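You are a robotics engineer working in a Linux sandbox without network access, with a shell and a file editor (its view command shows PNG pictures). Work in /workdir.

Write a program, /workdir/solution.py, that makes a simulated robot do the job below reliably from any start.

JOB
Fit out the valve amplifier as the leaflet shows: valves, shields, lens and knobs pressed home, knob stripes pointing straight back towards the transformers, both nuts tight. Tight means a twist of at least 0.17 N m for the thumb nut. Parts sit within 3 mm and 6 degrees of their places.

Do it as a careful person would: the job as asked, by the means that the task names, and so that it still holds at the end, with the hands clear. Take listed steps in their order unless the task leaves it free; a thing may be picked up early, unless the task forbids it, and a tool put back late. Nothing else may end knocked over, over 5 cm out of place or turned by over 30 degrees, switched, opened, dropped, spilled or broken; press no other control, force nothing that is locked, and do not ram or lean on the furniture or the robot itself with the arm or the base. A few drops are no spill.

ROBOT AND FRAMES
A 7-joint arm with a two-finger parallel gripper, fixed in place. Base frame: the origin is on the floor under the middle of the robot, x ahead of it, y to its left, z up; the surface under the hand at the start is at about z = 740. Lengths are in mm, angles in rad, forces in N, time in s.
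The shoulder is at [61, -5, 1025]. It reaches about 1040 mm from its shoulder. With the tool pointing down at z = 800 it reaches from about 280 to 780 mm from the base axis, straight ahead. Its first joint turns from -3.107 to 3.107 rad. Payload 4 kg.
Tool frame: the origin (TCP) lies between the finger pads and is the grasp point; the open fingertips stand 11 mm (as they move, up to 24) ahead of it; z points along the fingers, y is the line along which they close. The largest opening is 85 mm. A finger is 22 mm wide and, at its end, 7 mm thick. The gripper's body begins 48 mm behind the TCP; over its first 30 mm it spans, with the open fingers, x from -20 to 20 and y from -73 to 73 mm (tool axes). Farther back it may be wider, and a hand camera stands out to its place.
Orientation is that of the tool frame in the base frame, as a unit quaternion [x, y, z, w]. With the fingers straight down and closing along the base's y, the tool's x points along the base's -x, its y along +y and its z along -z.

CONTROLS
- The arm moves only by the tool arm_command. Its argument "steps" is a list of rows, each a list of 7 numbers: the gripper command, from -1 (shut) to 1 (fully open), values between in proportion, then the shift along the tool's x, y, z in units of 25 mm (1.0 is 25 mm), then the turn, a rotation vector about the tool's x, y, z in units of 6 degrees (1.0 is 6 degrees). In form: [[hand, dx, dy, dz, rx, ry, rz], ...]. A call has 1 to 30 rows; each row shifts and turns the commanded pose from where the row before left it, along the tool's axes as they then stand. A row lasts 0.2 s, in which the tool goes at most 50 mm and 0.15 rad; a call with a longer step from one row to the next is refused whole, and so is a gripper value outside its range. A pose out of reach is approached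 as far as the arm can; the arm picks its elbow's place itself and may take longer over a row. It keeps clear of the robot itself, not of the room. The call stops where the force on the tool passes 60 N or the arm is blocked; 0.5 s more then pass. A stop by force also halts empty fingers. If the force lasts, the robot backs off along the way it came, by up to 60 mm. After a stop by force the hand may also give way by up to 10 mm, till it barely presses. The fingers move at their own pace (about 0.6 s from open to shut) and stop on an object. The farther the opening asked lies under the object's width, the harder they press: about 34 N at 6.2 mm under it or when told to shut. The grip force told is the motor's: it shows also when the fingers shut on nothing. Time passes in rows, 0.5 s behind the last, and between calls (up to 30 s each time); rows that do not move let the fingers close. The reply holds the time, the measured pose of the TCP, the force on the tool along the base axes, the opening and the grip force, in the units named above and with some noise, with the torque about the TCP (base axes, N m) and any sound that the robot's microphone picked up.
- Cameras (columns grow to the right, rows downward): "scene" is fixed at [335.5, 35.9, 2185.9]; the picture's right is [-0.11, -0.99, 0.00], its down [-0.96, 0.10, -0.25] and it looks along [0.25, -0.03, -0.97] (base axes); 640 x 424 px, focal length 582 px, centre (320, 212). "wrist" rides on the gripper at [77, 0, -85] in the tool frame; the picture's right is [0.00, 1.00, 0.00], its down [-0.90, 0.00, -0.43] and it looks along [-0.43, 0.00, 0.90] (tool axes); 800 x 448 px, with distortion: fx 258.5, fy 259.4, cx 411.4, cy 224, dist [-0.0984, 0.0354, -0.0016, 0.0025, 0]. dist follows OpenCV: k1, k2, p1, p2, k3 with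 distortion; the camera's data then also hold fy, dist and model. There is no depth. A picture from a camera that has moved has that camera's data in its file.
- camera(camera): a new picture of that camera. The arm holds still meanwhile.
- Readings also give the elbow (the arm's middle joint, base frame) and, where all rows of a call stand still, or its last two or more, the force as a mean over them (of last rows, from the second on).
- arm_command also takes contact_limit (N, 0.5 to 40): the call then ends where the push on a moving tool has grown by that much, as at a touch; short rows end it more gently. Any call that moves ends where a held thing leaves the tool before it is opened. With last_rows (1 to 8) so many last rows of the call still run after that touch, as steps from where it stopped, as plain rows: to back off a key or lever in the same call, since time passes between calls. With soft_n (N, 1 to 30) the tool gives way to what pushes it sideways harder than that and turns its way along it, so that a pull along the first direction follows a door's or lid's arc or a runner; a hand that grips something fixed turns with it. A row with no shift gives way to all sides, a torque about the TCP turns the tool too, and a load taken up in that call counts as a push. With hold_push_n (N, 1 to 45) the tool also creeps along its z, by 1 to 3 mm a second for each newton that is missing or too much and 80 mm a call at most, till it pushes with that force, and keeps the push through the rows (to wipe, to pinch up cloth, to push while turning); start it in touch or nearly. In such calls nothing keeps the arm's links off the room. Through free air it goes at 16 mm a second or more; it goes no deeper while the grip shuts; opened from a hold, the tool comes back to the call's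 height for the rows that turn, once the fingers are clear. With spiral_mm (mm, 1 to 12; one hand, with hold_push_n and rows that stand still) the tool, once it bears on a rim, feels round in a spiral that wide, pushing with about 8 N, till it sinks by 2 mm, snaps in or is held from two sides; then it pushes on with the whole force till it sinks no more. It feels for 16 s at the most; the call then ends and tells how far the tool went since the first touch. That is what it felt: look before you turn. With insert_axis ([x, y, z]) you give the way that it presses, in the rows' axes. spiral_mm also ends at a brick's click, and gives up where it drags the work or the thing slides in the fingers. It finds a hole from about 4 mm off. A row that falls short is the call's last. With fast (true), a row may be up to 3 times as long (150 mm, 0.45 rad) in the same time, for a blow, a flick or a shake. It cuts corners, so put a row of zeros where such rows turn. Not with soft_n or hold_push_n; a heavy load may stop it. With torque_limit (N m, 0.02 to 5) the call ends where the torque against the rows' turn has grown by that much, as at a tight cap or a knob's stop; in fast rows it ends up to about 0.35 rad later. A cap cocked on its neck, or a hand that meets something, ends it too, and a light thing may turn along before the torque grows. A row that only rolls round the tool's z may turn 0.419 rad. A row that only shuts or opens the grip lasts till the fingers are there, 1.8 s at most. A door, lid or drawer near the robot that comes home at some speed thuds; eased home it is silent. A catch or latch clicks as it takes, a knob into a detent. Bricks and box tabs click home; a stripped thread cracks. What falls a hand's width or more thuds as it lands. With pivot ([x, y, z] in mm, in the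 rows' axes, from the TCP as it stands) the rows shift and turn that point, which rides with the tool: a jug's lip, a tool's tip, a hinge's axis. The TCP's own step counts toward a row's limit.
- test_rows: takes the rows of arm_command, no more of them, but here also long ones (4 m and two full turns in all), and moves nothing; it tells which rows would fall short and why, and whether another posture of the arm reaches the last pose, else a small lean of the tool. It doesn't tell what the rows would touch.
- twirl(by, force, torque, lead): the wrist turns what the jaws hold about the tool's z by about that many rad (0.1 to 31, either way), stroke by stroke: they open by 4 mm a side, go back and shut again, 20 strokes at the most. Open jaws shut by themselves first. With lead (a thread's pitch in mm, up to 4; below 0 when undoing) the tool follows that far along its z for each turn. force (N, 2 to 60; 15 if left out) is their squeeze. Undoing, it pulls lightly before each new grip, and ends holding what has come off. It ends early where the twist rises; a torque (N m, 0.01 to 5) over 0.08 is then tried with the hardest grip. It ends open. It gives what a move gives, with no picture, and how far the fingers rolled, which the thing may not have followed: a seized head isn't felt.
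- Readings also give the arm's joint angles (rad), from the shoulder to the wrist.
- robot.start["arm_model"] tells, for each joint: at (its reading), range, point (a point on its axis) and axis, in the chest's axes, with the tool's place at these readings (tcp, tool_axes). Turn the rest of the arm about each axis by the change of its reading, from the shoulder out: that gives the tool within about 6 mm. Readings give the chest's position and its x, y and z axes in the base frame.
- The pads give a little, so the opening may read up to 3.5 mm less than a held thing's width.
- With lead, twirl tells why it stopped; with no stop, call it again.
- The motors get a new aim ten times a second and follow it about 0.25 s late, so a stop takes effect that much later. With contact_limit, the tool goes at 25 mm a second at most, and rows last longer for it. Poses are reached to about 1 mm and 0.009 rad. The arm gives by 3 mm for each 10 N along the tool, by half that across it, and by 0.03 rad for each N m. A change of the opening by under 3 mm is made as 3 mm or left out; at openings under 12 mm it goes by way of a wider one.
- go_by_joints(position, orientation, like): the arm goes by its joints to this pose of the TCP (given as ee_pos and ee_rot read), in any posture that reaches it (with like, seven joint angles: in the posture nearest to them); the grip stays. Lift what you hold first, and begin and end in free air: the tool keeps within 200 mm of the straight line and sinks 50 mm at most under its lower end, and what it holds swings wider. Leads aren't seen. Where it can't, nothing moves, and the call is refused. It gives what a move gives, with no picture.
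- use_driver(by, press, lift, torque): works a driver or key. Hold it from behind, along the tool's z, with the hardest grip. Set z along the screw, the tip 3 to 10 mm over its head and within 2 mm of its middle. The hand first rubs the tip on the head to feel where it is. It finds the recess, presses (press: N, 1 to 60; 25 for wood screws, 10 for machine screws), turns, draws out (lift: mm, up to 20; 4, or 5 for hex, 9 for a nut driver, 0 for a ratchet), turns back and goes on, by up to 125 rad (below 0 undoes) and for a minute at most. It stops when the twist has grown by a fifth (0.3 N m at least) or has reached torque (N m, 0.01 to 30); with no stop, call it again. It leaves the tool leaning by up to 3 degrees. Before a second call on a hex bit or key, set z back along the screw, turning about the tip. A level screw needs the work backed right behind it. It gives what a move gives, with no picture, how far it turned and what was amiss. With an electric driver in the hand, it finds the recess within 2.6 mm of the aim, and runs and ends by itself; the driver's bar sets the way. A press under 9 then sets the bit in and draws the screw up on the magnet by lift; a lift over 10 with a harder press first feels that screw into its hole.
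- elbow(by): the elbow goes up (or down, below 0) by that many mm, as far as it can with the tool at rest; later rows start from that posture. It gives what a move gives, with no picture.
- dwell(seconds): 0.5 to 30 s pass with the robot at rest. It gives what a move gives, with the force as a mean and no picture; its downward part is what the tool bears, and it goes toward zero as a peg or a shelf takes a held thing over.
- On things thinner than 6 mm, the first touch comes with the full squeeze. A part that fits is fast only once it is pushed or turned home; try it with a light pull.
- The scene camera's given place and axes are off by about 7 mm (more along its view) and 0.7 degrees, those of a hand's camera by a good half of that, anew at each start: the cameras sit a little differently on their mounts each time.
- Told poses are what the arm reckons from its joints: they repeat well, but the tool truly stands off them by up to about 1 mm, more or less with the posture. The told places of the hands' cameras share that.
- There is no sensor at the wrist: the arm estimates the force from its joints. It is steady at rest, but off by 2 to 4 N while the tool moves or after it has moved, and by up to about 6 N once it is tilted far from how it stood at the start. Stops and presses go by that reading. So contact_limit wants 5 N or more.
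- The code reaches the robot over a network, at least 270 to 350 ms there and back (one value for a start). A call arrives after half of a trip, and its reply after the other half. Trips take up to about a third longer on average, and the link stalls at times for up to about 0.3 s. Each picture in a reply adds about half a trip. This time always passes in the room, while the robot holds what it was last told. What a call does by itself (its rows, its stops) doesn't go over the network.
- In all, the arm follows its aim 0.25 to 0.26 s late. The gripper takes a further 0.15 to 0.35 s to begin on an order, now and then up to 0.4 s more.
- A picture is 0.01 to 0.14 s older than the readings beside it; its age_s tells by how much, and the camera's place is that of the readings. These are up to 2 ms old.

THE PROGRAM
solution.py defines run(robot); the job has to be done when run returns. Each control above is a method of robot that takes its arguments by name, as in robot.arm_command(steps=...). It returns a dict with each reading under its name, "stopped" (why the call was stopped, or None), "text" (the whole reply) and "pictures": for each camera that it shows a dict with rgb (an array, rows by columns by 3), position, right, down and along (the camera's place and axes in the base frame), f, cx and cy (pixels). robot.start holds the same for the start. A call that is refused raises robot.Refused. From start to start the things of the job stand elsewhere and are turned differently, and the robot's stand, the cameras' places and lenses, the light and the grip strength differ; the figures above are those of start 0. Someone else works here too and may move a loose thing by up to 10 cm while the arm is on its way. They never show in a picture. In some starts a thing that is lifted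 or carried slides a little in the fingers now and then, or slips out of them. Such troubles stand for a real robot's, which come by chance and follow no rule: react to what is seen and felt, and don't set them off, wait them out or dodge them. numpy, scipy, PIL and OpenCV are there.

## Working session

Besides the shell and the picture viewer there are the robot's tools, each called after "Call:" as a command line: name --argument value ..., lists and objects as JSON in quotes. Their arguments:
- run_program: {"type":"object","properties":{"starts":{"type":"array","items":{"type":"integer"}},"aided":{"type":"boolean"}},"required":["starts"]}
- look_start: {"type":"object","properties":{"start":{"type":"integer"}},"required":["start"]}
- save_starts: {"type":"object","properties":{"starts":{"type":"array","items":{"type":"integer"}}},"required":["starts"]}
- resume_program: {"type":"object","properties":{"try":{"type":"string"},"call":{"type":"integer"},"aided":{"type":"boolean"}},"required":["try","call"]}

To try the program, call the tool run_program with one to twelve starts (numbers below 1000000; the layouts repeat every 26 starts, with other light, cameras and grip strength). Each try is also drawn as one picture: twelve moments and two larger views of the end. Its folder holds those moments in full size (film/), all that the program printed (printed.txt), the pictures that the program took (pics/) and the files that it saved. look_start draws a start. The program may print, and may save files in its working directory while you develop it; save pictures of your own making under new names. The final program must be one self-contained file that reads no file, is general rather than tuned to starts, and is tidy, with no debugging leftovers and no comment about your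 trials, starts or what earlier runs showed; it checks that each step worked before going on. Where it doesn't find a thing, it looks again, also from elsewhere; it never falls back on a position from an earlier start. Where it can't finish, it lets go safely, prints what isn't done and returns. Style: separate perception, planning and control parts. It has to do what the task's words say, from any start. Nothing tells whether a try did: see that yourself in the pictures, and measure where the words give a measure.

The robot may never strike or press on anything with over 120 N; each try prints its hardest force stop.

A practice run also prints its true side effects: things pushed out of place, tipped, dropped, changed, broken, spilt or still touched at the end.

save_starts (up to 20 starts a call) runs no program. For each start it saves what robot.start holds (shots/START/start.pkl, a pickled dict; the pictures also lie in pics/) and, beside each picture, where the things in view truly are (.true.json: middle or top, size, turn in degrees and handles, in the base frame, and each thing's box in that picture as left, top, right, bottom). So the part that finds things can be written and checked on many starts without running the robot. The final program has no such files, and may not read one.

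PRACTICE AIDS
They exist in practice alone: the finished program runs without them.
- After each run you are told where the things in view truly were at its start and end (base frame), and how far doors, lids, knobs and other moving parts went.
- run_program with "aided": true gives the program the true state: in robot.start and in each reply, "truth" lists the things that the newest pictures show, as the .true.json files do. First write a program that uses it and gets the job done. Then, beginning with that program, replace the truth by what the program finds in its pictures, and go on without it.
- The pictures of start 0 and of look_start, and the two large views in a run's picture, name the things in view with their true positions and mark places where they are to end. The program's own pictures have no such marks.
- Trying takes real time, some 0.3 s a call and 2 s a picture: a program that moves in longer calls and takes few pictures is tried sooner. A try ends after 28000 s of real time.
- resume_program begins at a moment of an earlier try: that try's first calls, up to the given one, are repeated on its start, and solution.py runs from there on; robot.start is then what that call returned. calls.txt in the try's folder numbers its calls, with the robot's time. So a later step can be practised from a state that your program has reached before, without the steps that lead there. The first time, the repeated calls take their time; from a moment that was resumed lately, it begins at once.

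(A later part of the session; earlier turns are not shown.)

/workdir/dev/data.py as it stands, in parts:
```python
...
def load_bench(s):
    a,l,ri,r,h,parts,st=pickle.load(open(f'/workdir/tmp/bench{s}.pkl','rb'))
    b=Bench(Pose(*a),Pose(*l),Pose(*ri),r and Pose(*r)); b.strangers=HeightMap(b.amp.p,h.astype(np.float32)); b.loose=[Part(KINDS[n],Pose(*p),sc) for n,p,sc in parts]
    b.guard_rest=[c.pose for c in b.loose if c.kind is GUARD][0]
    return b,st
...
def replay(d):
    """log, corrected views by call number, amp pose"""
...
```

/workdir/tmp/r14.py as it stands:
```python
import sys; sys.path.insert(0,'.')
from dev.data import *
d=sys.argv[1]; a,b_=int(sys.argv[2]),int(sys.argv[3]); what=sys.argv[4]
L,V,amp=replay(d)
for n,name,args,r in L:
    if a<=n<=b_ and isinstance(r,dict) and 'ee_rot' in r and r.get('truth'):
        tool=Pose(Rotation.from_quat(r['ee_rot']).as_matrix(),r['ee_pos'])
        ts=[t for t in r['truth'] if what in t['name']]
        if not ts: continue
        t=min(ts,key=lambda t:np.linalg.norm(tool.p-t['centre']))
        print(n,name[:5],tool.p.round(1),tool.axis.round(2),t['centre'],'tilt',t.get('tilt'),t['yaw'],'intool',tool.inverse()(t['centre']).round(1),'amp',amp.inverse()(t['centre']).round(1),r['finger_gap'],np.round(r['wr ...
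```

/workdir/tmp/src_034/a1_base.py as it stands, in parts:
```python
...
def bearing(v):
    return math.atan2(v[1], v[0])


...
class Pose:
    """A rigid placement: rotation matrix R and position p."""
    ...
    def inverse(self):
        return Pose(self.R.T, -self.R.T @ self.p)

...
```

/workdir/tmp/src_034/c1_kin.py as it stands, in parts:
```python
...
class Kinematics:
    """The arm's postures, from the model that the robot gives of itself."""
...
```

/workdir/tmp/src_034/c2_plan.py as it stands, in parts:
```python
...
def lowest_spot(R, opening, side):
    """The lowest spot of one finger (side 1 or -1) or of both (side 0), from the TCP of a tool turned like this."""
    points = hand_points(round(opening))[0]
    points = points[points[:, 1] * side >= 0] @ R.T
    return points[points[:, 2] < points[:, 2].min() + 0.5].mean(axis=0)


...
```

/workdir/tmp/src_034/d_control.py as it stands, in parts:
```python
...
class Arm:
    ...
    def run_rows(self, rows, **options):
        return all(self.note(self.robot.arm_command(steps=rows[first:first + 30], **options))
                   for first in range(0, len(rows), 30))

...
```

```bash
cd /workdir; cat src/a1_base.py src/a2_things.py src/a3_parts.py
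```

```text
"""Fits out the valve amplifier: valves, shields, guard, nuts, knobs and lens.

The file has five parts: descriptions of the things, perception, planning, control and the job.
Lengths are in mm and forces in N; angles are in rad unless a name or a comment says degrees.
"""
import functools
import itertools
import math
from dataclasses import dataclass, field, replace

import cv2
import numpy as np
from scipy.optimize import least_squares
from scipy.spatial.transform import Rotation

# ======================================================================================
# Geometry and descriptions of the things
# ======================================================================================

X, Y, Z = np.eye(3)


def unit(v):
    v = np.asarray(v, float)
    return v / np.maximum(np.linalg.norm(v, axis=-1, keepdims=True), 1e-12)


def heading(angle):
    return np.array([math.cos(angle), math.sin(angle), 0.0])


def bearing(v):
    return math.atan2(v[1], v[0])


def wrap(angle):
    return (angle + math.pi) % math.tau - math.pi


def turn(axis, angle):
    """Rotation matrices about one axis; the angle may be an array."""
    x, y, z = axis
    cross = np.array([[0, -z, y], [z, 0, -x], [-y, x, 0]])
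    angle = np.asarray(angle, float)[..., None, None]
    return np.eye(3) + np.sin(angle) * cross + (1 - np.cos(angle)) * (cross @ cross)


def axes_from(z, x):
    """The frame with this z axis whose x axis is nearest to the given one."""
    z = unit(z)
    x = unit(x - np.dot(x, z) * z)
    return np.column_stack([x, np.cross(z, x), z])


def angle_between(a, b):
    return math.acos(np.clip(np.dot(unit(a), unit(b)), -1, 1))


class Pose:
    """A rigid placement: rotation matrix R and position p."""

    def __init__(self, R, p):
        self.R, self.p = np.asarray(R, float), np.asarray(p, float)

    def __matmul__(self, other):
        return Pose(self.R @ other.R, self.R @ other.p + self.p)

    def __call__(self, points):
        return np.asarray(points, float) @ self.R.T + self.p

    def inverse(self):
        return Pose(self.R.T, -self.R.T @ self.p)

    def shifted(self, by):
        return Pose(self.R, self.p + by)

    def at_height(self, z):
        return Pose(self.R, [*self.p[:2], z])

    def turned(self, rotation_vector, about):
        R = Rotation.from_rotvec(rotation_vector).as_matrix()
        return Pose(R @ self.R, about + R @ (self.p - about))

    @property
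    def axis(self):
        return self.R[:, 2]


# ---- The hand, in the tool frame ----

FULL_OPENING = 85.0
PAD_WIDTH, PAD_LENGTH = 22.0, 37.5
CAMERA_ON_HAND = Pose(axes_from([-0.43, 0, 0.9027], Y), [77, 0, -85])


def fingertip(opening):
    """How far the fingertips stand ahead of the TCP; they swing forward as they shut."""
    return 24 - 57.15 * (0.995 - math.sqrt(1 - ((opening / 2 - 5.6) / 57.15) ** 2))


def finger_pieces(opening):
    """One finger as lofts between rectangles (z, x from, x to, y from, y to); the pad comes first."""
    y, z = opening / 2, fingertip(opening)
    crank = -62 - 0.27 * opening
    return [((z, -11, 11, y, y + 7), (z - PAD_LENGTH, -11, 11, y, y + 7)),
            ((z - 6, -7.5, 7.5, y + 7, y + 13), (z - 38, -7.5, 7.5, y + 7, y + 13)),
            ((z - 36, -14, 14, y, y + 14), (z - 46, -19, 19, y, y + 30)),
            ((z - 46, -14, 14, y + 17, y + 31), (crank + 3, -14, 14, 52, 68)),
            ((z - 46, -19, 19, y, y + 14), (-77, -19, 19, 6, 20))]


HAND_PIECES = [((-48, -20, 20, -22, 22), (-75, -30, 30, -42, 42)),
               ((-66, -14, 14, -68, 68), (-93, -14, 14, -68, 68)),
               ((-75, -30, 30, -42, 42), (-100, -38, 38, -42, 42))]
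WRIST_PIECES = [((-100, -38, 38, -36, 36), (-310, -45, 45, -43, 43)),
                ((-83, -55, -35, -17, 17), (-118, -55, -35, -17, 17)),
                ((-82, 66, 90, -14, 14), (-110, 66, 99, -14, 14)),
                ((-105, 45, 85, -14, 14), (-128, 37, 70, -14, 14)),
                ((-143, 37, 78, -46, 46), (-167, 37, 78, -46, 46))]


def loft_points(piece, spacing=1000.0):
    """Points on the surface of a loft; with a wide spacing, just its corners."""
    front, back = np.array(piece, float)
    sizes = abs(front[0] - back[0]), max(front[2] - front[1], back[2] - back[1]), front[4] - front[3]
    grid = np.array(list(itertools.product(*(np.linspace(0, 1, math.ceil(s / spacing) + 1) for s in sizes))))
    t, u, v = grid[np.any((grid == 0) | (grid == 1), axis=1)].T
    z, x0, x1, y0, y1 = (front + np.outer(t, back - front)).T
    return np.column_stack([x0 + u * (x1 - x0), y0 + v * (y1 - y0), z])


def both_sides(points):
    return np.vstack([points, points * [1, -1, 1]])


# ---- The amplifier: origin in the middle of its deck, x to the right, y to the back ----

TABLE_Z = 740.0
DECK_HEIGHT = 52.0
RINGS = [(-62, 12), (0, 12), (62, 12)]
COLLARS = [(-75, -42), (-15, -42), (45, -42)]
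DIALS = [(-108, -85), (-46, -85), (16, -85), (78, -85)]
POSTS = [(-112, 12), (112, 12)]
LAMP = (124, -85)
TRANSFORMERS = [(-70, 77), (30, 77)]
DECK_BLOCKS = [(TRANSFORMERS, 41, 26, 67), ([(113, 76)], 16, 16, 61), (POSTS, 6, 6, 94), (POSTS, 3, 3, 110),
               (COLLARS, 12, 12, 12), (DIALS + [LAMP], 4, 4, 13)]      # places, half sizes and height


# ---- The valve rack: origin in the middle of its top ----

RACK_SIZE = (200.0, 110.0, 18.0)
RACK_HOLES = [(x, 30, 10.5) for x in (-77.5, -15.5, 46.5)] + [(x, -30, 7) for x in (-46.5, 15.5, 77.5)]


# ---- The riser: origin over the front of its legs, in the middle of its top, y to the back ----

RISER_Z = 850.0
RISER_HALF_WIDTH, RISER_OVERHANG = 226.0, 6.0
RISER_OPENING = (204.0, 17.0)       # the half width between its legs, and how far under its top that begins
LEAFLET_SIZE = (420.0, 148.0, 262.0)        # it leans back on the riser
BENCH_HALF_WIDTH, BENCH_DEPTH = 680.0, 545.0        # the stretch of table before the riser
WALL_DEPTH = 200.0


# ---- The parts: each has its origin in its middle and its z axis towards its top ----


@dataclass(frozen=True, eq=False)
class Kind:
    name: str
    places: list            # where on the deck the parts of this kind belong
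    seat: float             # height of a fitted part's middle over the deck
    profile: list           # (height, radius, colour up to the next entry), from the bottom up
    width: float            # between the pads
    hold: tuple             # the stretch of the body that the pads may touch
    anchors: tuple          # points of that stretch to aim the fingers at
    sunk: float             # when it is fitted, there is no room for fingers below this height
    lying: tuple = None     # if it rests on its side: height of its middle and rise of its axis
    rise: float = 22.0      # how far over its seat it is well clear of all that stands there
    rim: float = 12.0       # how far over its seat it stands if it just misses
    play: float = 1.8       # the spacing of tries that are sure to hit its hole or stud
    tries: int = 12
    rubs: bool = False      # whether it may be rubbed round on a rim without harm
    yaws: tuple = tuple(np.radians(np.arange(0, 360, 15)))      # how it may be turned when fitted

    @property
    def foot(self):
        return self.profile[0][0]

    @property
    def top(self):
        return self.profile[-1][0]

    @property
    def radius(self):
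        return max(r for _, r, _ in self.profile)

    @property
    def core(self):
        """Half the length of the line that the part surrounds by about its radius."""
        return max((GUARD_HALF_LENGTH if self is GUARD else self.top) - self.radius, 0)

    @property
    def long(self):
        return self.hold[1] - self.hold[0] > 20 or bool(self.lying)


OUTPUT = Kind("output valve", RINGS[:2], 37,
              [(-47.5, 0, "pins"), (-47.5, 9, "pins"), (-37, 9, "black"), (-37, 16, "black"), (-15.5, 16, "black"),
               (-15.5, 15, "glass"), (36, 15, "dome"), (42, 12, "dome"), (46, 7, "dome"), (47.5, 0, None)],
              31.0, hold=(-14, 36), anchors=(-4, 4, 12, 20, 28), sunk=-30, lying=(15.4, -0.02))
RECTIFIER = Kind("rectifier valve", RINGS[2:], 39,
                 [(-49.5, 0, "pins"), (-49.5, 9, "pins"), (-38.5, 9, "orange"), (-38.5, 15, "orange"),
                  (-15, 15, "glass"), (-6, 15.5, "glass"), (12, 19, "glass"), (33, 14, "glass"), (39, 14, "dome"),
                  (46, 9.5, "dome"), (49.5, 0, None)],
                 38.5, hold=(5, 19), anchors=(8, 12, 16), sunk=-30, lying=(18.0, 0.087))
SMALL = Kind("small valve", COLLARS, 21,
             [(-27.5, 0, "pins"), (-27.5, 6.5, "pins"), (-20.5, 6.5, "pins"), (-20.5, 10, "glass"), (20, 10, "dome"),
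              (24, 7.5, "dome"), (26.5, 4, "dome"), (27.5, 0, None)],
             20.5, hold=(-20, 20), anchors=(-8, 0, 4, 8, 12), sunk=-7, lying=(10.0, 0.0), rubs=True)
SHIELD = Kind("valve shield", COLLARS, 27, [(-27, 0, "hollow"), (-27, 14, "steel"), (27, 14, "steel"), (27, 0, None)],
              28.5, hold=(-27, 27), anchors=(-12, -4, 4, 10, 16), sunk=-13, lying=(14.0, 0.0), rise=59,
              play=1.2, tries=25)
GUARD = Kind("valve guard", [(0, 12)], 97, [(-3, 15, "black"), (3, 15, None)],
             30.0, hold=(-100, 100), anchors=(-88, -45, -31, -14, 0, 14, 31, 45, 88), sunk=-20, rise=26, rim=16,
             tries=25, yaws=(0, math.pi))
NUT = Kind("thumb nut", POSTS, 107, [(-7, 0, "brass"), (-7, 12.5, "brass"), (7, 12.5, "brass"), (7, 0, None)],
           24.7, hold=(-7, 7), anchors=(-4, 0, 4), sunk=-7, tries=25)
KNOB = Kind("knob", DIALS, 11, [(-8.5, 0, "black"), (-8.5, 11.3, "black"), (8.5, 11.3, "black"), (8.5, 0, None)],
            22.4, hold=(-8.5, 8.5), anchors=(-4, 0, 4), sunk=-9, rubs=True, yaws=(math.pi / 2,))
LENS = Kind("lamp lens", [LAMP], 10, [(-8, 0, "red"), (-8, 8.5, "red"), (2, 8.5, "red"), (6, 6, "red"), (8, 0, None)],
            16.5, hold=(-8, 3), anchors=(-5, -2, 1), sunk=-8, rubs=True)
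LEAFLET_ORDER = [OUTPUT, RECTIFIER, SMALL, SHIELD, GUARD, NUT, KNOB, LENS]
GUARD_HALF_LENGTH, GUARD_REST_HEIGHT = 127.0, 14.0
GUARD_REST_BLOCKS = [(-70, 0, 8, 26, 14), (70, 0, 8, 26, 14), (0, 0, 70, 8, 5)]     # place, half sizes and height


def resting_pose(kind, x, y, yaw):
    """A part's pose at rest on the table. The yaw is that of its top if it lies, else that of its x axis."""
    if kind.lying:
        height, rise = kind.lying
        return Pose(turn(Z, yaw) @ turn(Y, math.pi / 2 - rise), [x, y, TABLE_Z + height])
    return Pose(turn(Z, yaw), [x, y, TABLE_Z - kind.foot])


@dataclass(eq=False)
class Part:
    kind: Kind
    pose: Pose
    score: float = 0.0

    @property
    def spine(self):
        return self.pose.R[:, 0] if self.kind is GUARD else self.pose.axis

    def points(self, spacing):
        return self.pose(surface(self.kind, spacing)[0])


@functools.cache
def surface(kind, spacing=1.5):
    """Points all over a part, with their outward normals, the areas they stand for and their colours."""
    if kind is GUARD:
        points = loft_points([(z, -GUARD_HALF_LENGTH, GUARD_HALF_LENGTH, -15, 15) for z in (-3, 3)], spacing)
        normals = unit(np.trunc(points / [GUARD_HALF_LENGTH, 15, 3]))
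        return points, normals, np.full(len(points), spacing ** 2), np.full(len(points), "black")
    rows, colours = [], []
    for (s0, r0, colour), (s1, r1, _) in itertools.pairwise(kind.profile):
        length = math.hypot(s1 - s0, r1 - r0)
        rings = math.ceil(length / spacing)
        for t in (np.arange(rings) + 0.5) / rings:
            s, r = s0 + t * (s1 - s0), r0 + t * (r1 - r0)
            count = math.ceil(math.tau * r / spacing)
            for a in (np.arange(count) + len(rows) * 0.38) * math.tau / count:
                rows.append([*(r * heading(a) + s * Z), *((s1 - s0) * heading(a) + (r0 - r1) * Z) / length,
                             math.tau * r / count * length / rings])
            colours += [colour] * count
    rows = np.array(rows)
    return rows[:, :3], rows[:, 3:6], rows[:, 6], np.array(colours)
```

```bash
cd /workdir; export OMP_NUM_THREADS=1; python tmp/r14.py runs/034_start94 66 96 guard | cut -c1-190; for s in 16 68 21 73 47 99; do echo == $s; cat runs/034_start$s/say.txt | cut -c1-150 | head -40; done; cat dev/hard.py
```

```text
66 arm_c [ 659.  -657.8  802.5] [ 0.22 -0.57 -0.79] [667.0, -680.0, 752.0] tilt 4 -93.0 intool [-11.9   0.6  54.5] amp [321.1  41.3 -40.1] 74.2 [-0. -0.  0.]
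67 arm_c [ 658.5 -657.1  801.4] [ 0.23 -0.56 -0.79] [667.0, -680.0, 752.0] tilt 4 -93.0 intool [-10.7   0.9  54. ] amp [321.1  41.3 -40.1] 74.2 [-1. -1.  0.]
68 arm_c [ 658.4 -657.2  771.6] [ 0.22 -0.56 -0.8 ] [667.0, -680.0, 752.0] tilt 4 -93.0 intool [ 7.5  0.4 30.4] amp [321.1  41.3 -40.1] 74.2 [-0. -0.  0.]
69 arm_c [ 660.1 -658.2  776.8] [ 0.23 -0.57 -0.79] [665.0, -686.0, 753.0] tilt 5 -80.0 intool [ 7.1  5.7 35.8] amp [327.1  39.2 -39.1] 30.7 [-1.  0.  2.]
70 arm_c [ 658.7 -657.6  793.6] [ 0.22 -0.57 -0.79] [651.0, -693.0, 753.0] tilt 5 -78.0 intool [-1.2 20.1 50.5] amp [334.1  25.2 -39.1] 0.0 [-1.  0.  1.]
71 arm_c [ 629.2 -630.7  999.4] [ 0.23 -0.56 -0.79] [651.0, -693.0, 753.0] tilt 5 -78.0 intool [-97.3   3.3 235.8] amp [334.1  25.2 -39.1] 0.0 [-2. -0. -0.]
72 arm_c [ 629.5 -631.1 1000.2] [ 0.23 -0.56 -0.79] [651.0, -693.0, 753.0] tilt 5 -78.0 intool [-98.5   3.7 236. ] amp [334.1  25.2 -39.1] 84.8 [-2. -1. -0.]
73 go_by [ 531.4 -542.2  965.5] [ 0.47 -0.47 -0.75] [651.0, -693.0, 753.0] tilt 5 -78.0 intool [  1.8  20.3 286. ] amp [334.1  25.2 -39.1] 84.8 [-0.  0.  1.]
75 go_by [ 481.4 -615.5  976.5] [ 0.73 -0.44 -0.52] [651.0, -693.0, 753.0] tilt 5 -78.0 intool [-93.9  20.8 274.7] amp [334.1  25.2 -39.1] 84.8 [-2.  1.  1.]
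77 go_by [ 477.  -471.2  865.7] [ 0.29 -0.27 -0.92] [651.0, -693.0, 753.0] tilt 5 -78.0 intool [214.1  31.  213. ] amp [334.1  25.2 -39.1] 84.8 [-1. -0.  0.]
78 go_by [ 596.9 -484.5  975.1] [ 0.36 -0.71 -0.6 ] [651.0, -693.0, 753.0] tilt 5 -78.0 intool [-65.2  16.7 302. ] amp [334.1  25.2 -39.1] 84.8 [-2.  0.  0.]
80 go_by [ 612.8 -626.7 1000. ] [ 0.13 -0.6  -0.79] [651.0, -693.0, 753.0] tilt 5 -78.0 intool [-93.  -24.3 240. ] amp [334.1  25.2 -39.1] 84.8 [-2. -0.  1.]
82 arm_c [ 644.4 -651.9  831.5] [ 0.13 -0.59 -0.8 ] [651.0, -693.0, 753.0] tilt 5 -78.0 intool [-14.5   2.9  87.6] amp [334.1  25.2 -39.1] 84.8 [-1. -0.  0.]
84 arm_c [ 644.5 -652.   831.8] [ 0.13 -0.59 -0.8 ] [651.0, -693.0, 753.0] tilt 5 -78.0 intool [-14.7   2.9  87.8] amp [334.1  25.2 -39.1] 44.8 [-1. -0.  0.]
85 arm_c [ 636.4 -650.   800.7] [ 0.23 -0.57 -0.78] [651.0, -693.0, 753.0] tilt 5 -78.0 intool [ 6.4  1.4 65.5] amp [334.1  25.2 -39.1] 44.8 [-2. -1. -0.]
86 arm_c [ 638.  -650.3  800.8] [ 0.22 -0.57 -0.79] [651.0, -693.0, 753.0] tilt 5 -78.0 intool [ 6.5  2.4 65. ] amp [334.1  25.2 -39.1] 44.8 [-1. -0.  0.]
87 arm_c [ 640.6 -649.   769.5] [ 0.23 -0.57 -0.79] [651.0, -693.0, 753.0] tilt 5 -78.0 intool [25.9  1.5 40.5] amp [334.1  25.2 -39.1] 44.8 [-2.  0.  3.]
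88 arm_c [ 640.9 -649.   770.7] [ 0.23 -0.57 -0.79] [653.0, -693.0, 753.0] tilt 5 -78.0 intool [25.4 -0.  41.9] amp [334.1  27.2 -39.1] 30.4 [-2.  0.  2.]
89 arm_c [ 636.9 -649.8  799.8] [ 0.23 -0.57 -0.79] [649.0, -694.0, 782.0] tilt 5 -78.0 intool [25.5  0.1 42. ] amp [335.1  23.2 -10.1] 30.4 [-2. -1. -1.]
90 arm_c [ 626.8 -639.   998.4] [ 0.23 -0.57 -0.79] [639.0, -683.0, 981.0] tilt 6 -77.0 intool [25.5  0.2 41.7] amp [324.1  13.3 188.9] 30.4 [-1. -1. -0.]
91 go_by [ 632.3 -311.3 1000.8] [ 0.1  -0.61 -0.79] [634.0, -357.0, 983.0] tilt 5 -91.0 intool [25.5  0.6 41.9] amp [ -1.9   8.6 190.9] 30.4 [-0. -1. -1.]
92 arm_c [ 633.  -310.8  927.4] [ 0.1  -0.61 -0.79] [635.0, -357.0, 908.0] tilt 4 -90.0 intool [24.7  0.4 43.6] amp [ -1.9   9.6 115.9] 30.4 [-1. -0.  1.]
93 arm_c [ 635.3 -311.9  927.8] [ 0.1  -0.61 -0.79] [638.0, -358.0, 908.0] tilt 4 -90.0 intool [24.3 -0.3 44. ] amp [ -0.9  12.6 115.9] 30.4 [-2. -0.  0.]
94 arm_c [ 635.5 -310.8  927.7] [ 0.1  -0.61 -0.79] [638.0, -357.0, 908.0] tilt 4 -90.0 intool [24.5 -0.1 43.9] amp [ -1.9  12.6 115.9] 30.4 [-2. -0. -0.]
95 arm_c [ 636.3 -311.   925.2] [ 0.1  -0.61 -0.78] [639.0, -357.0, 905.0] tilt 3 -90.0 intool [23.9 -0.1 44.3] amp [ -1.9  13.6 112.9] 30.4 [-1.  0.  2.]
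96 arm_c [ 636.1 -311.2  925.1] [ 0.1  -0.61 -0.79] [639.0, -357.0, 905.0] tilt 3 -90.0 intool [23.9 -0.2 44. ] amp [ -1.9  13.6 112.9] 30.4 [-1. -0.  5.]
== 16
39 valve guard (0, 12) shove [ 695. -688.] 0
45   seen 0.60 moved 1.5 0
49   shoved [-0.8 -1.5  0.3]
59 valve guard (0, 12) fit [ 666. -679.] 7.2
63   seen 0.89 moved 5.2 4
68   gap -20.5 off [ 0.7  0.4 -0.7]
80 valve guard (0, 12) fit [ 682. -680.] 7.4
84   seen 0.86 moved 5.2 4
89   gap 0.4 off [-0.3 -0.2 -0.7]
96   touch [ 1.2 -0.  19.5]
103    push 8 15.5
104   press [-1.5 -0.3  4. ] False
peak MB 417
== 68
39 valve guard (0, 12) shove [ 694. -687.] 0
45   seen 0.62 moved 2.8 0
50   shoved [0.3 1.3 0.7]
60 valve guard (0, 12) fit [ 665. -680.] 7.3
64   seen 0.88 moved 5.2 4
68   gap -30.0 off [-0.1  0.  -0.5]
80 valve guard (0, 12) fetch [ 702. -683.] 8.1
84   seen 0.86 moved 5.0 4
89   gap -30.0 off [-0.1  0.2  0.5]
100 valve guard (0, 12) shove [ 673. -706.] 0
104   seen 0.86 moved 1.7 0
109   shoved [-0.3  0.6  0.2]
119 valve guard (0, 12) fit [ 667. -712.] 4.8
123   seen 0.88 moved 1.4 0
128   gap 0.0 off [-0.2  0.   0. ]
135   touch [-0.9 -0.3  2.7]
138    push 12 0.1
139   press [ 0.8 -0.3  2.6] False
peak MB 417
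== 21
39 valve shield (-75, -42) shove [973. 240.] 0
43   seen 0.70 moved 1.1 0
50   shoved [ 0.  -1.1  3.9]
61 valve shield (-75, -42) shove [967. 248.] 0
65   seen 0.76 moved 1.3 0
71   shoved [0.5 0.2 4.5]
83 valve shield (-75, -42) shove [944. 247.] 0
87   seen 0.72 moved 0.6 180
94   shoved [ 0.  -0.1  6.3]
peak MB 421
== 73
39 valve shield (-75, -42) shove [974. 241.] 0
43   seen 0.75 moved 1.7 1
50   shoved [-0.1 -1.   3.9]
61 valve shield (-75, -42) shove [963. 244.] 0
65   seen 0.59 moved 3.0 2
72   shoved [0.3 0.7 7.3]
86 valve shield (-75, -42) shove [946. 251.] 0
90   seen 0.77 moved 1.2 1
97   shoved [-1.5  1.6  6.3]
peak MB 416
== 47
1   refused [-2.4 -0.7 -1.4  1.6 -0.7  1.7 -2.1] [-1.4 -0.4 -0.7  1.8 -0.4  1.2 -1. ]
41 valve shield (-75, -42) shove [973. 239.] 0
45   seen 0.63 moved 0.8 1
52   shoved [0.1 0.4 5.7]
66 valve shield (-75, -42) shove [965. 237.] 0
70   seen 0.47 moved 1.4 3
76   shoved [ 0.  -0.7  5.5]
87 valve shield (-75, -42) shove [960. 240.] 0
91   seen 0.54 moved 0.3 2
98   shoved [-0.1 -0.2  6.5]
112 valve shield (-75, -42) shove [955. 242.] 0
116   seen 0.70 moved 0.3 0
123   shoved [0.3 1.2 7.5]
134 valve shield (-75, -42) shove [955. 242.] 0
138   seen 0.69 moved 0.4 0
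145   shoved [-0.1  0.4  7.6]
156 valve shield (-75, -42) shove [955. 242.] 0
160   seen 0.68 moved 0.7 0
167   shoved [-0.2  0.3  7.6]
peak MB 416
== 99
39 valve shield (-75, -42) shove [972. 238.] 0
43   seen 0.64 moved 1.1 1
50   shoved [-0.2 -1.3  3.6]
61 valve shield (-75, -42) fetch [999. 320.] 8.9
65   seen 0.73 moved 0.6 178
65   plan lost
67 valve shield search
95 valve shield (-75, -42) shove [999. 319.] 0
99   seen 0.52 moved 0.8 3
106   shoved [0.2 0.6 7.5]
117 valve shield (-75, -42) shove [1009.  342.] 0
122   seen 0.60 moved 1.2 2
129   shoved [-0.   0.5  5.2]
141 valve shield (-75, -42) shove [1003.  346.] 0
146   seen 0.84 moved 1.0 179
153   shoved [-0.   0.1  5.7]
peak MB 418


def _work(self):
    self.find_bench()
    b = self.bench
    far = lambda k: max((p for p in b.loose if p.kind is k), key=lambda p: np.linalg.norm(p.pose.p[:2]))
    if np.linalg.norm(far(GUARD).pose.p[:2]) > 950:
        for k in LEAFLET_ORDER[:4]:
            for place in k.places:
                b.fitted[k, place] = Part(k, b.seat(k, place))
        self.fill(GUARD, GUARD.places[0])
    else:
        self.planner.trouble_at = lambda p: -np.linalg.norm(p[:2])
        moves = self.moves
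        def only(kind, place, shove_first):
            part = far(SHIELD)
            if np.linalg.norm(part.pose.p[:2]) < 940 or part.pose.p[1] > 320 and part.pose.p[0] < 930:
                raise Unfinished("moved")
            keep = [p for p in b.loose if p.kind is SHIELD and p is not part]
            for p in keep:
                p.kind = _OTHER
            try:
                return [next((m for m in moves(kind, place, shove_first) if m[-1]), [None])]
            finally:
                for p in keep:
                    p.kind = SHIELD
        self.moves = only
        self.fill(SHIELD, SHIELD.places[0])


_OTHER = replace(SHIELD, name="other")
Job.work = _work
ATTEMPTS = 6
```

```bash
cd /workdir; export OMP_NUM_THREADS=1; cat tmp/s13.py; ls runs/034_start47 runs/034_start47/pics | head -30; cat src/b3_room.py
```

```text
import sys; sys.path.insert(0,'.')
from dev.data import *
d='runs/033_start21'; L,V,amp=replay(d); b,st=load_bench(21); inv=b.riser.inverse()
for n,name,args,r in L:
    if 362<=n<=375 and isinstance(r,dict) and 'ee_rot' in r:
        tool=Pose(Rotation.from_quat(r['ee_rot']).as_matrix(),r['ee_pos'])
        ts=[t for t in r.get('truth') or [] if 'shield' in t['name'] and t['centre'][0]>850]
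        print(n,name[:5],{k:v for k,v in args.items() if k in('hold_push_n','contact_limit')},len(args.get('steps',[])),'tip',inv(tool(lowest_spot(pad_corners(0.)@tool.R.T)@tool.R)).round(1),(inv.R@tool.axis).round(2),(inv.R@tool.R[:,1]).round(2),[(inv(t['centre']).round(),t['yaw'],t['tilt']) for t in ts],r['finger_gap'],np.round(r['wrist_force']),r['time_s'])
cs=[c for c in V.calls if 360<c<390]
mont([np.ascontiguousarray(V[k].rgb[...,::-1]) for k in cs[:4]],2)
print(inv(Kinematics(st).shoulder),Kinematics(st).reach,Kinematics(st).hand, bearing(b.riser.R[:,1]))
runs/034_start47:
calls.txt
film
film.png
log.pkl
pics
printed.txt
say.txt
solution.py

runs/034_start47/pics:
000_scene.json
000_scene.png
000_wrist.json
000_wrist.png
006_wrist.json
006_wrist.png
009_wrist.json
009_wrist.png
011_wrist.json
011_wrist.png
016_wrist.json
016_wrist.png
018_wrist.json
018_wrist.png
021_wrist.json
021_wrist.png
023_wrist.json
023_wrist.png
026_wrist.json


# ---- What else stands on the table ----


def find_rack(views, guess, span, spread):
    """The pose of the valve rack, found by its holes within a span and so many degrees of a guess; or None."""
    def rack_print(x, y):
        holes = np.any([np.hypot(x - a, y - b) < r for a, b, r in RACK_HOLES], axis=0)
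        board = (np.abs(x) < RACK_SIZE[0] / 2) & (np.abs(y) < RACK_SIZE[1] / 2)
        return np.where(holes, -1, 0.25 * board), (np.abs(x) < 108) & (np.abs(y) < 63)

    def shade(view):
        light, redness, yellowness = cv2.split(view.tones())
        return [np.where((yellowness > -0.17) & (redness < 0.15), (light - yellowness).clip(-0.6, 0.2), 0)]

    pose = guess.at_height(TABLE_Z + RACK_SIZE[2])
    for span, step, yaws in ((span, 4.0, degrees_range(spread, 4)), (10, 1.0, degrees_range(4, 0.5))):
        image = mosaic(views, plane_grid(pose, span + 124, span + 124, step), shade)[0]
        score, pose = slide_and_turn(image + 0.01 * np.sin(np.indices(image.shape).sum(axis=0) * 2.0),
                                     pose, step, rack_print, 124, yaws)
    return pose if score > 0.45 else None


def carve(views, amp, points):
    """Where on a level grid space may be filled: no view looks through it at bare wood or at the amplifier."""
    empty = np.zeros(points.shape[:2], bool)
    chassis = amp(loft_points([(z, -164, 164, -114, 114) for z in (0, -DECK_HEIGHT)], 20))
    for view in views:
        bare = view.bare.copy()
        view.cover(bare, chassis, 1)
        values, clear = view.flatten(bare, points)
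        empty |= clear & (values > 0)
    return ~empty


def find_leaflet(views, amp):
    """The rough pose of the leaflet's lower edge, found as a wide thing behind the amplifier, or None."""
    def outline(x, y):
        return (y > 0) & (np.abs(x) < LEAFLET_SIZE[0] / 2), (np.abs(x) < 260) & (y > -40) & (y < 70)

    frame = Pose(turn(Z, bearing(amp.p) - math.pi / 2), [*amp.p[:2], RISER_Z + 6]) @ Pose(np.eye(3), 180 * Y)
    filled = carve(views, amp, plane_grid(frame, 560, 560, 5.0))
    score, pose = slide_and_turn(filled, frame, 5.0, outline, 280, degrees_range(50, 1))
    return pose.shifted(-6 * Z) if score > 0.6 else None


def fit_riser(views, leaflet):
    """The pose of the riser under the leaflet, fitted to the edges of the shadow between its legs."""
    (half, drop), t = RISER_OPENING, np.linspace(0, 1, 30)[:, None]
    legs = [side * half * X - (drop + 3 + 60 * t) * Z for side in (-1, 1)]
    edges = np.vstack([(2 * t - 1) * (half - 9) * X - drop * Z, *legs])
    band = (edges + np.repeat([Z, -X, X], len(t), axis=0) * np.linspace(-4.5, 4.5, 6)[:, None, None]).reshape(-1, 3)
    lights = [np.log(cv2.GaussianBlur(view.rgb.mean(axis=2), (0, 0), 0.6) + 8) for view in views]

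    def contrast(poses):
        points, total = np.array([pose(band) for pose in poses]), 0
        for view, light in zip(views, lights):
            values, clear = (layer.reshape(len(poses), 2, 3, -1) for layer in view.flatten(light, points))
            steps = np.diff(values.mean(axis=2), axis=1)[:, 0]
            total += np.sum(steps.clip(-0.4, 0.4) * clear.all(axis=(1, 2)), axis=1)
        return total

    poses = [leaflet @ Pose(turn(Z, yaw), [x, y, 0])
             for x in range(-28, 29, 4) for y in range(-21, 22, 3) for yaw in degrees_range(4.5, 1.5)]
    return climb(contrast, poses[contrast(poses).argmax()], [X, Y], [Z / half], (2, 2, 1))


def disc(radius):
    return cv2.getStructuringElement(cv2.MORPH_ELLIPSE, (2 * round(radius) + 1,) * 2)


class HeightMap:
    """The height of the highest thing over each square millimetre round a centre."""

    HALF = 800

    def __init__(self, centre, heights=None):
        self.centre = centre
        self.heights = np.full((2 * self.HALF + 1,) * 2, TABLE_Z, np.float32) if heights is None else heights
        self.widened = {0: self.heights}

    def copy(self):
        return HeightMap(self.centre, self.heights.copy())

    def grid(self, z, step):
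        return plane_grid(Pose(np.eye(3), [*self.centre[:2], z]), self.HALF, self.HALF, step)

    def cells(self, points):
        return tuple(np.clip(points[..., i] - (self.centre[i] - self.HALF - 0.5), 0, 2 * self.HALF).astype(np.int32)
                     for i in (1, 0))

    def at(self, points, margin=0):
        """The greatest height within a margin round each point."""
        if margin not in self.widened:
            known = max(m for m in self.widened if m < margin)
            kernel = disc(margin - known) if margin < 20 else np.ones((2 * (margin - known) + 1,) * 2, np.uint8)
            self.widened[margin] = cv2.dilate(self.widened[known], kernel)
        return self.widened[margin][self.cells(points)]

    def footprint(self, points, margin=0):
        """The cells under the convex hull of some points, as a window of the map and a mask in it."""
        row, column = self.cells(points)
        top, left = max(row.min() - margin, 0), max(column.min() - margin, 0)
        window = self.heights[top:row.max() + margin + 1, left:column.max() + margin + 1]
        mask = np.zeros(window.shape, np.uint8)
        fill_hull(mask, np.column_stack([column - left, row - top]), 1)
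        return window, cv2.dilate(mask, disc(margin)) > 0

    def erase(self, points, margin):
        window, mask = self.footprint(points, margin)
        window[mask] = TABLE_Z

    def add_block(self, pose, x, y, half_x, half_y, height):
        corners = pose([(x + i * half_x, y + j * half_y, height) for i in (-1, 1) for j in (-1, 1)])
        window, mask = self.footprint(corners)
        window[mask] = np.maximum(window[mask], corners[0, 2])

    def add_part(self, part):
        points = part.points(0.7)
        np.maximum.at(self.heights, self.cells(points), points[:, 2].astype(np.float32))

    def clear_sight(self, point, eye):
        """True if nothing taller than a lying part stands between a point and a camera."""
        ray = point + np.outer(np.linspace(0, 1, 60), eye - point)
        ray = ray[ray[:, 2] > point[2] + 38]
        return bool(np.all(self.at(ray) < ray[:, 2]))


@dataclass
class Bench:
    """What is known of the things on the table."""

    amp: Pose
    leaflet: Pose
    riser: Pose
    rack: Pose = None
    guard_rest: Pose = None
    strangers: HeightMap = None                      # things that are no part of the job
    loose: list = field(default_factory=list)
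    fitted: dict = field(default_factory=dict)       # by (kind, place)

    def seat(self, kind, place, yaw=0.0):
        return self.amp @ Pose(turn(Z, yaw), [*place, kind.seat])

    def missing(self):
        """The kind of each part whose whereabouts are not known."""
        known = [part.kind for part in [*self.loose, *self.fitted.values()]]
        return [kind for kind in LEAFLET_ORDER for _ in kind.places[known.count(kind):]]

    def on_table(self, points, margin=0):
        """True for points over the stretch of table that is worked on."""
        x, y, _ = np.moveaxis(self.riser.inverse()(points), -1, 0)
        return (np.abs(x) < BENCH_HALF_WIDTH - margin) & (y > margin - BENCH_DEPTH) & (y < WALL_DEPTH - 7 - margin)

    def believes(self, part):
        """True if a part shows well enough for where it is seen."""
        return part.score > (SURE if self.strangers and self.strangers.at(part.pose.p) > TABLE_Z else LIKELY)

    def screens(self):
        """The riser with the leaflet, and the amplifier, each as points on its outline."""
        width, depth, height = LEAFLET_SIZE
        return [self.riser(loft_points([(-20, -RISER_HALF_WIDTH, RISER_HALF_WIDTH, -10, WALL_DEPTH),
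                                        (height, -width / 2, width / 2, depth - 10, depth)], 30)),
                self.amp(loft_points([(z, -160, 160, -110, 110) for z in (0, -20)], 30))]

    def supports(self):
        """A height map of what a part may lie on: the table and the rack, short of its rim."""
        supports = HeightMap(self.amp.p)
        if self.rack:
            supports.add_block(self.rack, 0, 0, RACK_SIZE[0] / 2 - 3, RACK_SIZE[1] / 2 - 3, 0)
        return supports

    def room(self, without=()):
        """A height map of all but the given parts."""
        room = self.strangers.copy() if self.strangers else HeightMap(self.amp.p)
        room.add_block(self.amp, 0, 0, 162, 112, 0)
        for places, half_x, half_y, height in DECK_BLOCKS:
            for x, y in places:
                room.add_block(self.amp, x, y, half_x, half_y, height)
        width, depth, height = LEAFLET_SIZE
        for y in np.arange(-4, WALL_DEPTH, 4):
            room.add_block(self.leaflet, 0, y + 2, width / 2 + 3, 2, min((y + 8) / depth, 1) * height)
        room.add_block(self.riser, 0, WALL_DEPTH / 2, RISER_HALF_WIDTH, WALL_DEPTH / 2 + RISER_OVERHANG, 2)
        for x in range(-700, 701, 100):
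            room.add_block(self.riser, x, WALL_DEPTH + 30, 50, 30, 800)
        if self.rack:
            room.add_block(self.rack, 0, 0, RACK_SIZE[0] / 2, RACK_SIZE[1] / 2, 0)
        for block in GUARD_REST_BLOCKS if self.guard_rest else ():
            room.add_block(self.guard_rest.at_height(TABLE_Z), *block)
        for part in [*self.loose, *self.fitted.values()]:
            if part not in without:
                room.add_part(part)
        return room


def map_strangers(views, bench, step=5.0):
    """A height map of whatever stands on the table and is none of the known things."""
    strangers = HeightMap(bench.amp.p)
    standing = bench.on_table(strangers.grid(TABLE_Z, step))
    heights = np.full(standing.shape, TABLE_Z, np.float32)
    for z in TABLE_Z + np.arange(8, 140, 10):
        standing &= carve(views, bench.amp, strangers.grid(z, step))
        heights[standing] = z + 12
    strangers.heights[:] = cv2.resize(heights, strangers.heights.shape, interpolation=cv2.INTER_NEAREST)
    strangers.erase(bench.amp(loft_points([(0, -162, 162, -112, 112)] * 2)), 14)
    for part in bench.loose:
        strangers.erase(part.points(4.0), 20)
    solid = cv2.morphologyEx(strangers.heights, cv2.MORPH_OPEN, np.ones((13, 13), np.uint8))
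    return HeightMap(bench.amp.p, cv2.dilate(solid, disc(6)))


def leaning_in_rack(views, bench, room):
    """Rough poses of small valves that stand or lean in the rack's holes."""
    for x, y, _ in RACK_HOLES if bench.rack else ():
        hole = bench.rack([x, y, -4])
        near = best_views(hole, views, 3, room.clear_sight)
        poses = [Pose(R, hole + R[:, 2] * SMALL.top * 0.75)
                 for R in [np.eye(3)] + [turn(Z, yaw) @ turn(Y, 0.42) for yaw in degrees_range(165, 30)]]
        scores = [Likeness(SMALL, pose, near)([pose])[0] for pose in poses]
        if max(scores) > 0.35:
            yield poses[np.argmax(scores)]


def examine(part, views, bench):
    """A roughly known part as these views show it."""
    if part.kind is GUARD:
        return examine_guard(part.pose, views, bench.guard_rest)
    if part.kind.lying and abs(part.spine[2]) > 0.6:
        return fit_part(part.kind, part.pose, views, free=True, rough=2.5)
    return examine_resting(part.kind, part.pose, views, bench.supports())


def find_parts(views, bench, centre, half, expected=()):
    """The likeliest of the missing parts in a square round a centre, where some may be expected to lie."""
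    room, wanted, chosen = bench.room(), bench.missing(), []

    def near(pose):
        return best_views(pose.p, views, 4, room.clear_sight)

    def allowed(points):
        return bench.on_table(points, -25) & (room.at(points) < TABLE_Z + DECK_HEIGHT - 5)

    rough = [*expected, *propose(views, dict.fromkeys(wanted), centre, half, bench.screens(), allowed)]
    found = [examine(part, near(part.pose), bench) for part in rough]
    if SMALL in wanted:
        found += [fit_part(SMALL, pose, near(pose), free=True) for pose in leaning_in_rack(views, bench, room)]
    for part in sorted(filter(bench.believes, found), key=lambda part: -part.score):
        if part.kind in wanted and not any(overlap(part, other) for other in chosen + bench.loose):
            chosen.append(part)
            wanted.remove(part.kind)
    return chosen
```

```bash
cd /workdir; export OMP_NUM_THREADS=1; cat > tmp/s14.py <<'E'
import sys; sys.path.insert(0,'.')
from dev.data import *
d=sys.argv[1]; a,c=int(sys.argv[2]),int(sys.argv[3]); L,V,amp=replay(d); b,st=load_bench(21); inv=b.riser.inverse()
for n,name,args,r in L:
    if a<=n<=c and isinstance(r,dict) and 'ee_rot' in r and name=='arm_command' and r['ee_pos'][2]<830:
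        tool=Pose(Rotation.from_quat(r['ee_rot']).as_matrix(),r['ee_pos'])
        ts=[t for t in r.get('truth') or [] if 'shield' in t['name'] and t['centre'][0]>850]
        g=r['finger_gap']
        print(n,len(args.get('steps',[])),'tips',*[inv(tool.p+lowest_spot(tool.R,g,s)).round() for s in ((1,-1) if g>5 else (0,))],(inv.R@tool.axis).round(2),(inv.R@tool.R[:,1]).round(2),[(inv(t['centre']).round(),round(t['yaw']-math.degrees(bearing(b.riser.R[:,0])))) for t in ts],round(g),np.round(inv.R@r['wrist_force']))
print(inv(Kinematics(st).shoulder),Kinematics(st).reach,Kinematics(st).hand)
E
python tmp/s14.py runs/034_start47 41 170; python tmp/s14.py runs/034_start99 41 62
```

```text
47 5 tips [-256.   76.  -17.] [-263.   59.  -67.] [ 0.35  0.91 -0.22] [0.08 0.21 0.97] [(array([-248.,   97.,  -96.]), 64), (array([-353.,   33.,  -96.]), -57)] 40 [0. 1. 2.]
48 1 tips [-257.   75.  -16.] [-264.   59.  -67.] [ 0.35  0.91 -0.22] [0.08 0.21 0.97] [(array([-248.,   97.,  -96.]), 64), (array([-353.,   33.,  -96.]), -57)] 40 [1. 1. 2.]
49 8 tips [-246.  103.  -24.] [-253.   86.  -74.] [ 0.35  0.91 -0.23] [0.08 0.21 0.97] [(array([-248.,   97.,  -96.]), 64), (array([-353.,   33.,  -96.]), -57)] 40 [ 1. -1.  1.]
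50 8 tips [-247.  103.  -33.] [-253.   86.  -83.] [ 0.35  0.91 -0.23] [0.08 0.21 0.97] [(array([-248.,   97.,  -96.]), -45), (array([-353.,   33.,  -96.]), -57)] 40 [ 1. -1.  5.]
51 9 tips [-257.   80.  -36.] [-263.   63.  -86.] [ 0.35  0.91 -0.23] [0.08 0.21 0.97] [(array([-245.,   90.,  -96.]), -30), (array([-353.,   33.,  -96.]), -57)] 40 [2. 1. 2.]
52 5 tips [-258.   80.  -26.] [-264.   63.  -76.] [ 0.35  0.91 -0.23] [0.08 0.21 0.97] [(array([-245.,   90.,  -96.]), -30), (array([-353.,   33.,  -96.]), -57)] 40 [1. 0. 0.]
53 1 tips [-258.   79.  -26.] [-264.   62.  -76.] [ 0.35  0.91 -0.23] [0.08 0.21 0.97] [(array([-245.,   90.,  -96.]), -30), (array([-353.,   33.,  -96.]), -57)] 40 [0. 1. 0.]
72 5 tips [-255.   55.  -67.] [-250.   73.  -16.] [ 0.26  0.94 -0.22] [-0.06 -0.21 -0.97] [(array([-245.,   90.,  -96.]), -30), (array([-353.,   33.,  -96.]), -57)] 40 [0. 0. 2.]
73 8 tips [-247.   83.  -74.] [-242.  100.  -23.] [ 0.26  0.94 -0.23] [-0.06 -0.22 -0.97] [(array([-245.,   90.,  -96.]), -30), (array([-353.,   33.,  -96.]), -57)] 40 [ 2. -0.  1.]
74 8 tips [-249.   83.  -84.] [-244.  100.  -33.] [ 0.25  0.94 -0.22] [-0.05 -0.21 -0.98] [(array([-246.,   90.,  -96.]), -30), (array([-353.,   33.,  -96.]), -57)] 40 [ 1. -0.  5.]
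75 13 tips [-265.   49.  -87.] [-260.   66.  -36.] [ 0.26  0.94 -0.23] [-0.06 -0.22 -0.97] [(array([-249.,   85.,  -96.]), -29), (array([-353.,   33.,  -96.]), -57)] 40 [2. 0. 1.]
76 5 tips [-265.   49.  -76.] [-260.   66.  -26.] [ 0.26  0.94 -0.23] [-0.07 -0.22 -0.97] [(array([-249.,   85.,  -96.]), -29), (array([-353.,   33.,  -96.]), -57)] 40 [ 3.  0. -0.]
77 1 tips [-265.   47.  -76.] [-260.   65.  -26.] [ 0.26  0.94 -0.23] [-0.06 -0.22 -0.97] [(array([-249.,   85.,  -96.]), -29), (array([-353.,   33.,  -96.]), -57)] 40 [ 2.  1. -0.]
93 4 tips [-258.   52.  -62.] [ 0.24  0.9  -0.38] [-0.1  -0.36 -0.93] [(array([-249.,   85.,  -96.]), -29), (array([-353.,   33.,  -96.]), -57)] 0 [2. 1. 0.]
94 1 tips [-259.   51.  -63.] [ 0.24  0.9  -0.38] [-0.1  -0.36 -0.93] [(array([-249.,   85.,  -96.]), -29), (array([-353.,   33.,  -96.]), -57)] 0 [2. 1. 1.]
95 8 tips [-250.   79.  -74.] [ 0.24  0.89 -0.38] [-0.09 -0.37 -0.93] [(array([-249.,   85.,  -96.]), -29), (array([-353.,   33.,  -96.]), -57)] 0 [ 0. -1.  1.]
96 8 tips [-251.   79.  -85.] [ 0.24  0.9  -0.37] [-0.1  -0.36 -0.93] [(array([-249.,   85.,  -96.]), -29), (array([-353.,   33.,  -96.]), -57)] 0 [2. 0. 1.]
97 13 tips [-269.   45.  -85.] [ 0.23  0.9  -0.37] [-0.1  -0.36 -0.93] [(array([-251.,   80.,  -96.]), -29), (array([-353.,   33.,  -96.]), -57)] 0 [0. 1. 0.]
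98 5 tips [-269.   45.  -75.] [ 0.23  0.9  -0.37] [-0.1  -0.36 -0.93] [(array([-251.,   80.,  -96.]), -29), (array([-353.,   33.,  -96.]), -57)] 0 [ 1.  0. -1.]
99 1 tips [-272.   41.  -73.] [ 0.23  0.9  -0.37] [-0.1  -0.36 -0.93] [(array([-251.,   80.,  -96.]), -29), (array([-353.,   33.,  -96.]), -57)] 0 [ 1.  1. -0.]
118 4 tips [-260.   47.  -63.] [ 0.19  0.91 -0.37] [0.08 0.36 0.93] [(array([-251.,   80.,  -96.]), -29), (array([-353.,   33.,  -96.]), -57)] 0 [1. 1. 1.]
119 1 tips [-260.   46.  -63.] [ 0.19  0.91 -0.37] [0.07 0.37 0.93] [(array([-251.,   80.,  -96.]), -29), (array([-353.,   33.,  -96.]), -57)] 0 [1. 1. 1.]
120 8 tips [-253.   74.  -74.] [ 0.19  0.91 -0.38] [0.08 0.37 0.93] [(array([-251.,   80.,  -96.]), -29), (array([-353.,   33.,  -96.]), -57)] 0 [ 2. -0.  1.]
121 8 tips [-253.   74.  -85.] [ 0.19  0.91 -0.38] [0.08 0.37 0.93] [(array([-251.,   80.,  -96.]), -29), (array([-353.,   33.,  -96.]), -57)] 0 [1. 0. 1.]
122 14 tips [-274.   40.  -84.] [ 0.19  0.91 -0.38] [0.07 0.37 0.93] [(array([-251.,   80.,  -96.]), -29), (array([-353.,   33.,  -96.]), -57)] 0 [2. 1. 1.]
123 5 tips [-274.   40.  -74.] [ 0.19  0.91 -0.38] [0.07 0.37 0.93] [(array([-251.,   80.,  -96.]), -29), (array([-353.,   33.,  -96.]), -57)] 0 [ 1. -0.  0.]
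124 1 tips [-274.   36.  -73.] [ 0.19  0.91 -0.37] [0.07 0.37 0.93] [(array([-251.,   80.,  -96.]), -29), (array([-353.,   33.,  -96.]), -57)] 0 [ 1. -0. -0.]
140 4 tips [-260.   47.  -62.] [ 0.19  0.91 -0.37] [0.08 0.37 0.93] [(array([-251.,   80.,  -96.]), -29), (array([-353.,   33.,  -96.]), -57)] 0 [1. 1. 2.]
141 1 tips [-259.   46.  -63.] [ 0.19  0.91 -0.37] [0.07 0.37 0.93] [(array([-251.,   80.,  -96.]), -29), (array([-353.,   33.,  -96.]), -57)] 0 [1. 1. 0.]
142 8 tips [-253.   74.  -75.] [ 0.19  0.91 -0.38] [0.08 0.37 0.93] [(array([-251.,   80.,  -96.]), -29), (array([-353.,   33.,  -96.]), -57)] 0 [ 1. -0.  1.]
143 7 tips [-254.   74.  -85.] [ 0.19  0.91 -0.37] [0.08 0.37 0.93] [(array([-251.,   80.,  -96.]), -29), (array([-353.,   33.,  -96.]), -57)] 0 [1. 1. 2.]
144 14 tips [-273.   39.  -84.] [ 0.19  0.91 -0.37] [0.08 0.37 0.93] [(array([-251.,   80.,  -96.]), -29), (array([-353.,   33.,  -96.]), -57)] 0 [2. 1. 1.]
145 5 tips [-273.   39.  -74.] [ 0.19  0.91 -0.37] [0.08 0.37 0.93] [(array([-251.,   80.,  -96.]), -29), (array([-353.,   33.,  -96.]), -57)] 0 [ 3. -0.  0.]
146 1 tips [-274.   36.  -73.] [ 0.19  0.91 -0.37] [0.08 0.37 0.93] [(array([-251.,   80.,  -96.]), -29), (array([-353.,   33.,  -96.]), -57)] 0 [4. 0. 1.]
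162 4 tips [-260.   47.  -62.] [ 0.19  0.91 -0.37] [0.08 0.36 0.93] [(array([-251.,   80.,  -96.]), -29), (array([-353.,   33.,  -96.]), -57)] 0 [2. 1. 1.]
163 1 tips [-259.   47.  -62.] [ 0.18  0.91 -0.38] [0.07 0.37 0.93] [(array([-251.,   80.,  -96.]), -29), (array([-353.,   33.,  -96.]), -57)] 0 [1. 1. 0.]
164 8 tips [-253.   74.  -74.] [ 0.19  0.91 -0.37] [0.07 0.37 0.93] [(array([-251.,   80.,  -96.]), -29), (array([-353.,   33.,  -96.]), -57)] 0 [1. 0. 2.]
165 8 tips [-254.   74.  -85.] [ 0.19  0.91 -0.38] [0.08 0.37 0.93] [(array([-251.,   80.,  -96.]), -29), (array([-353.,   33.,  -96.]), -57)] 0 [3. 0. 2.]
166 14 tips [-273.   39.  -85.] [ 0.18  0.91 -0.38] [0.08 0.37 0.93] [(array([-270.,   80.,  -96.]), 149), (array([-353.,   33.,  -96.]), -57)] 0 [2. 2. 2.]
167 5 tips [-273.   39.  -74.] [ 0.18  0.91 -0.38] [0.08 0.37 0.93] [(array([-270.,   81.,  -96.]), 149), (array([-353.,   33.,  -96.]), -57)] 0 [1. 1. 1.]
168 1 tips [-274.   36.  -73.] [ 0.18  0.91 -0.38] [0.08 0.37 0.93] [(array([-270.,   81.,  -96.]), 149), (array([-353.,   33.,  -96.]), -57)] 0 [2. 1. 0.]
[  -9.33 -817.17  174.9 ] 729.0894655110642 309.4999924809067
45 5 tips [-262.   58.  -68.] [-256.   75.  -18.] [ 0.3   0.93 -0.22] [-0.06 -0.21 -0.98] [(array([-248.,   97.,  -96.]), 64), (array([-353.,   33.,  -96.]), -57)] 40 [ 1.  1. -3.]
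46 1 tips [-262.   58.  -66.] [-256.   75.  -16.] [ 0.3   0.92 -0.23] [-0.08 -0.22 -0.97] [(array([-248.,   97.,  -96.]), 64), (array([-353.,   33.,  -96.]), -57)] 40 [ 1.  1. -3.]
47 8 tips [-253.   86.  -74.] [-247.  103.  -23.] [ 0.3   0.93 -0.23] [-0.07 -0.21 -0.97] [(array([-248.,   97.,  -96.]), 64), (array([-353.,   33.,  -96.]), -57)] 40 [ 1. -1. -3.]
48 8 tips [-253.   87.  -82.] [-248.  103.  -32.] [ 0.3   0.93 -0.22] [-0.07 -0.21 -0.97] [(array([-248.,   97.,  -96.]), 155), (array([-353.,   33.,  -96.]), -57)] 40 [-1. -1. -1.]
49 9 tips [-262.   63.  -88.] [-257.   80.  -38.] [ 0.3   0.93 -0.22] [-0.07 -0.21 -0.97] [(array([-253.,   93.,  -89.]), 219), (array([-353.,   33.,  -96.]), -57)] 40 [ 0.  1. -4.]
50 5 tips [-262.   63.  -78.] [-257.   80.  -28.] [ 0.3   0.93 -0.23] [-0.07 -0.21 -0.97] [(array([-307.,  115.,  -96.]), -23), (array([-353.,   33.,  -96.]), -57)] 40 [ 1.  1. -4.]
51 1 tips [-263.   60.  -77.] [-258.   77.  -26.] [ 0.3   0.93 -0.22] [-0.07 -0.21 -0.97] [(array([-329.,  124.,  -96.]), -23), (array([-353.,   33.,  -96.]), -57)] 40 [ 0.  0. -4.]
[  -9.33 -817.17  174.9 ] 729.0894655110642 309.4999924809067
```

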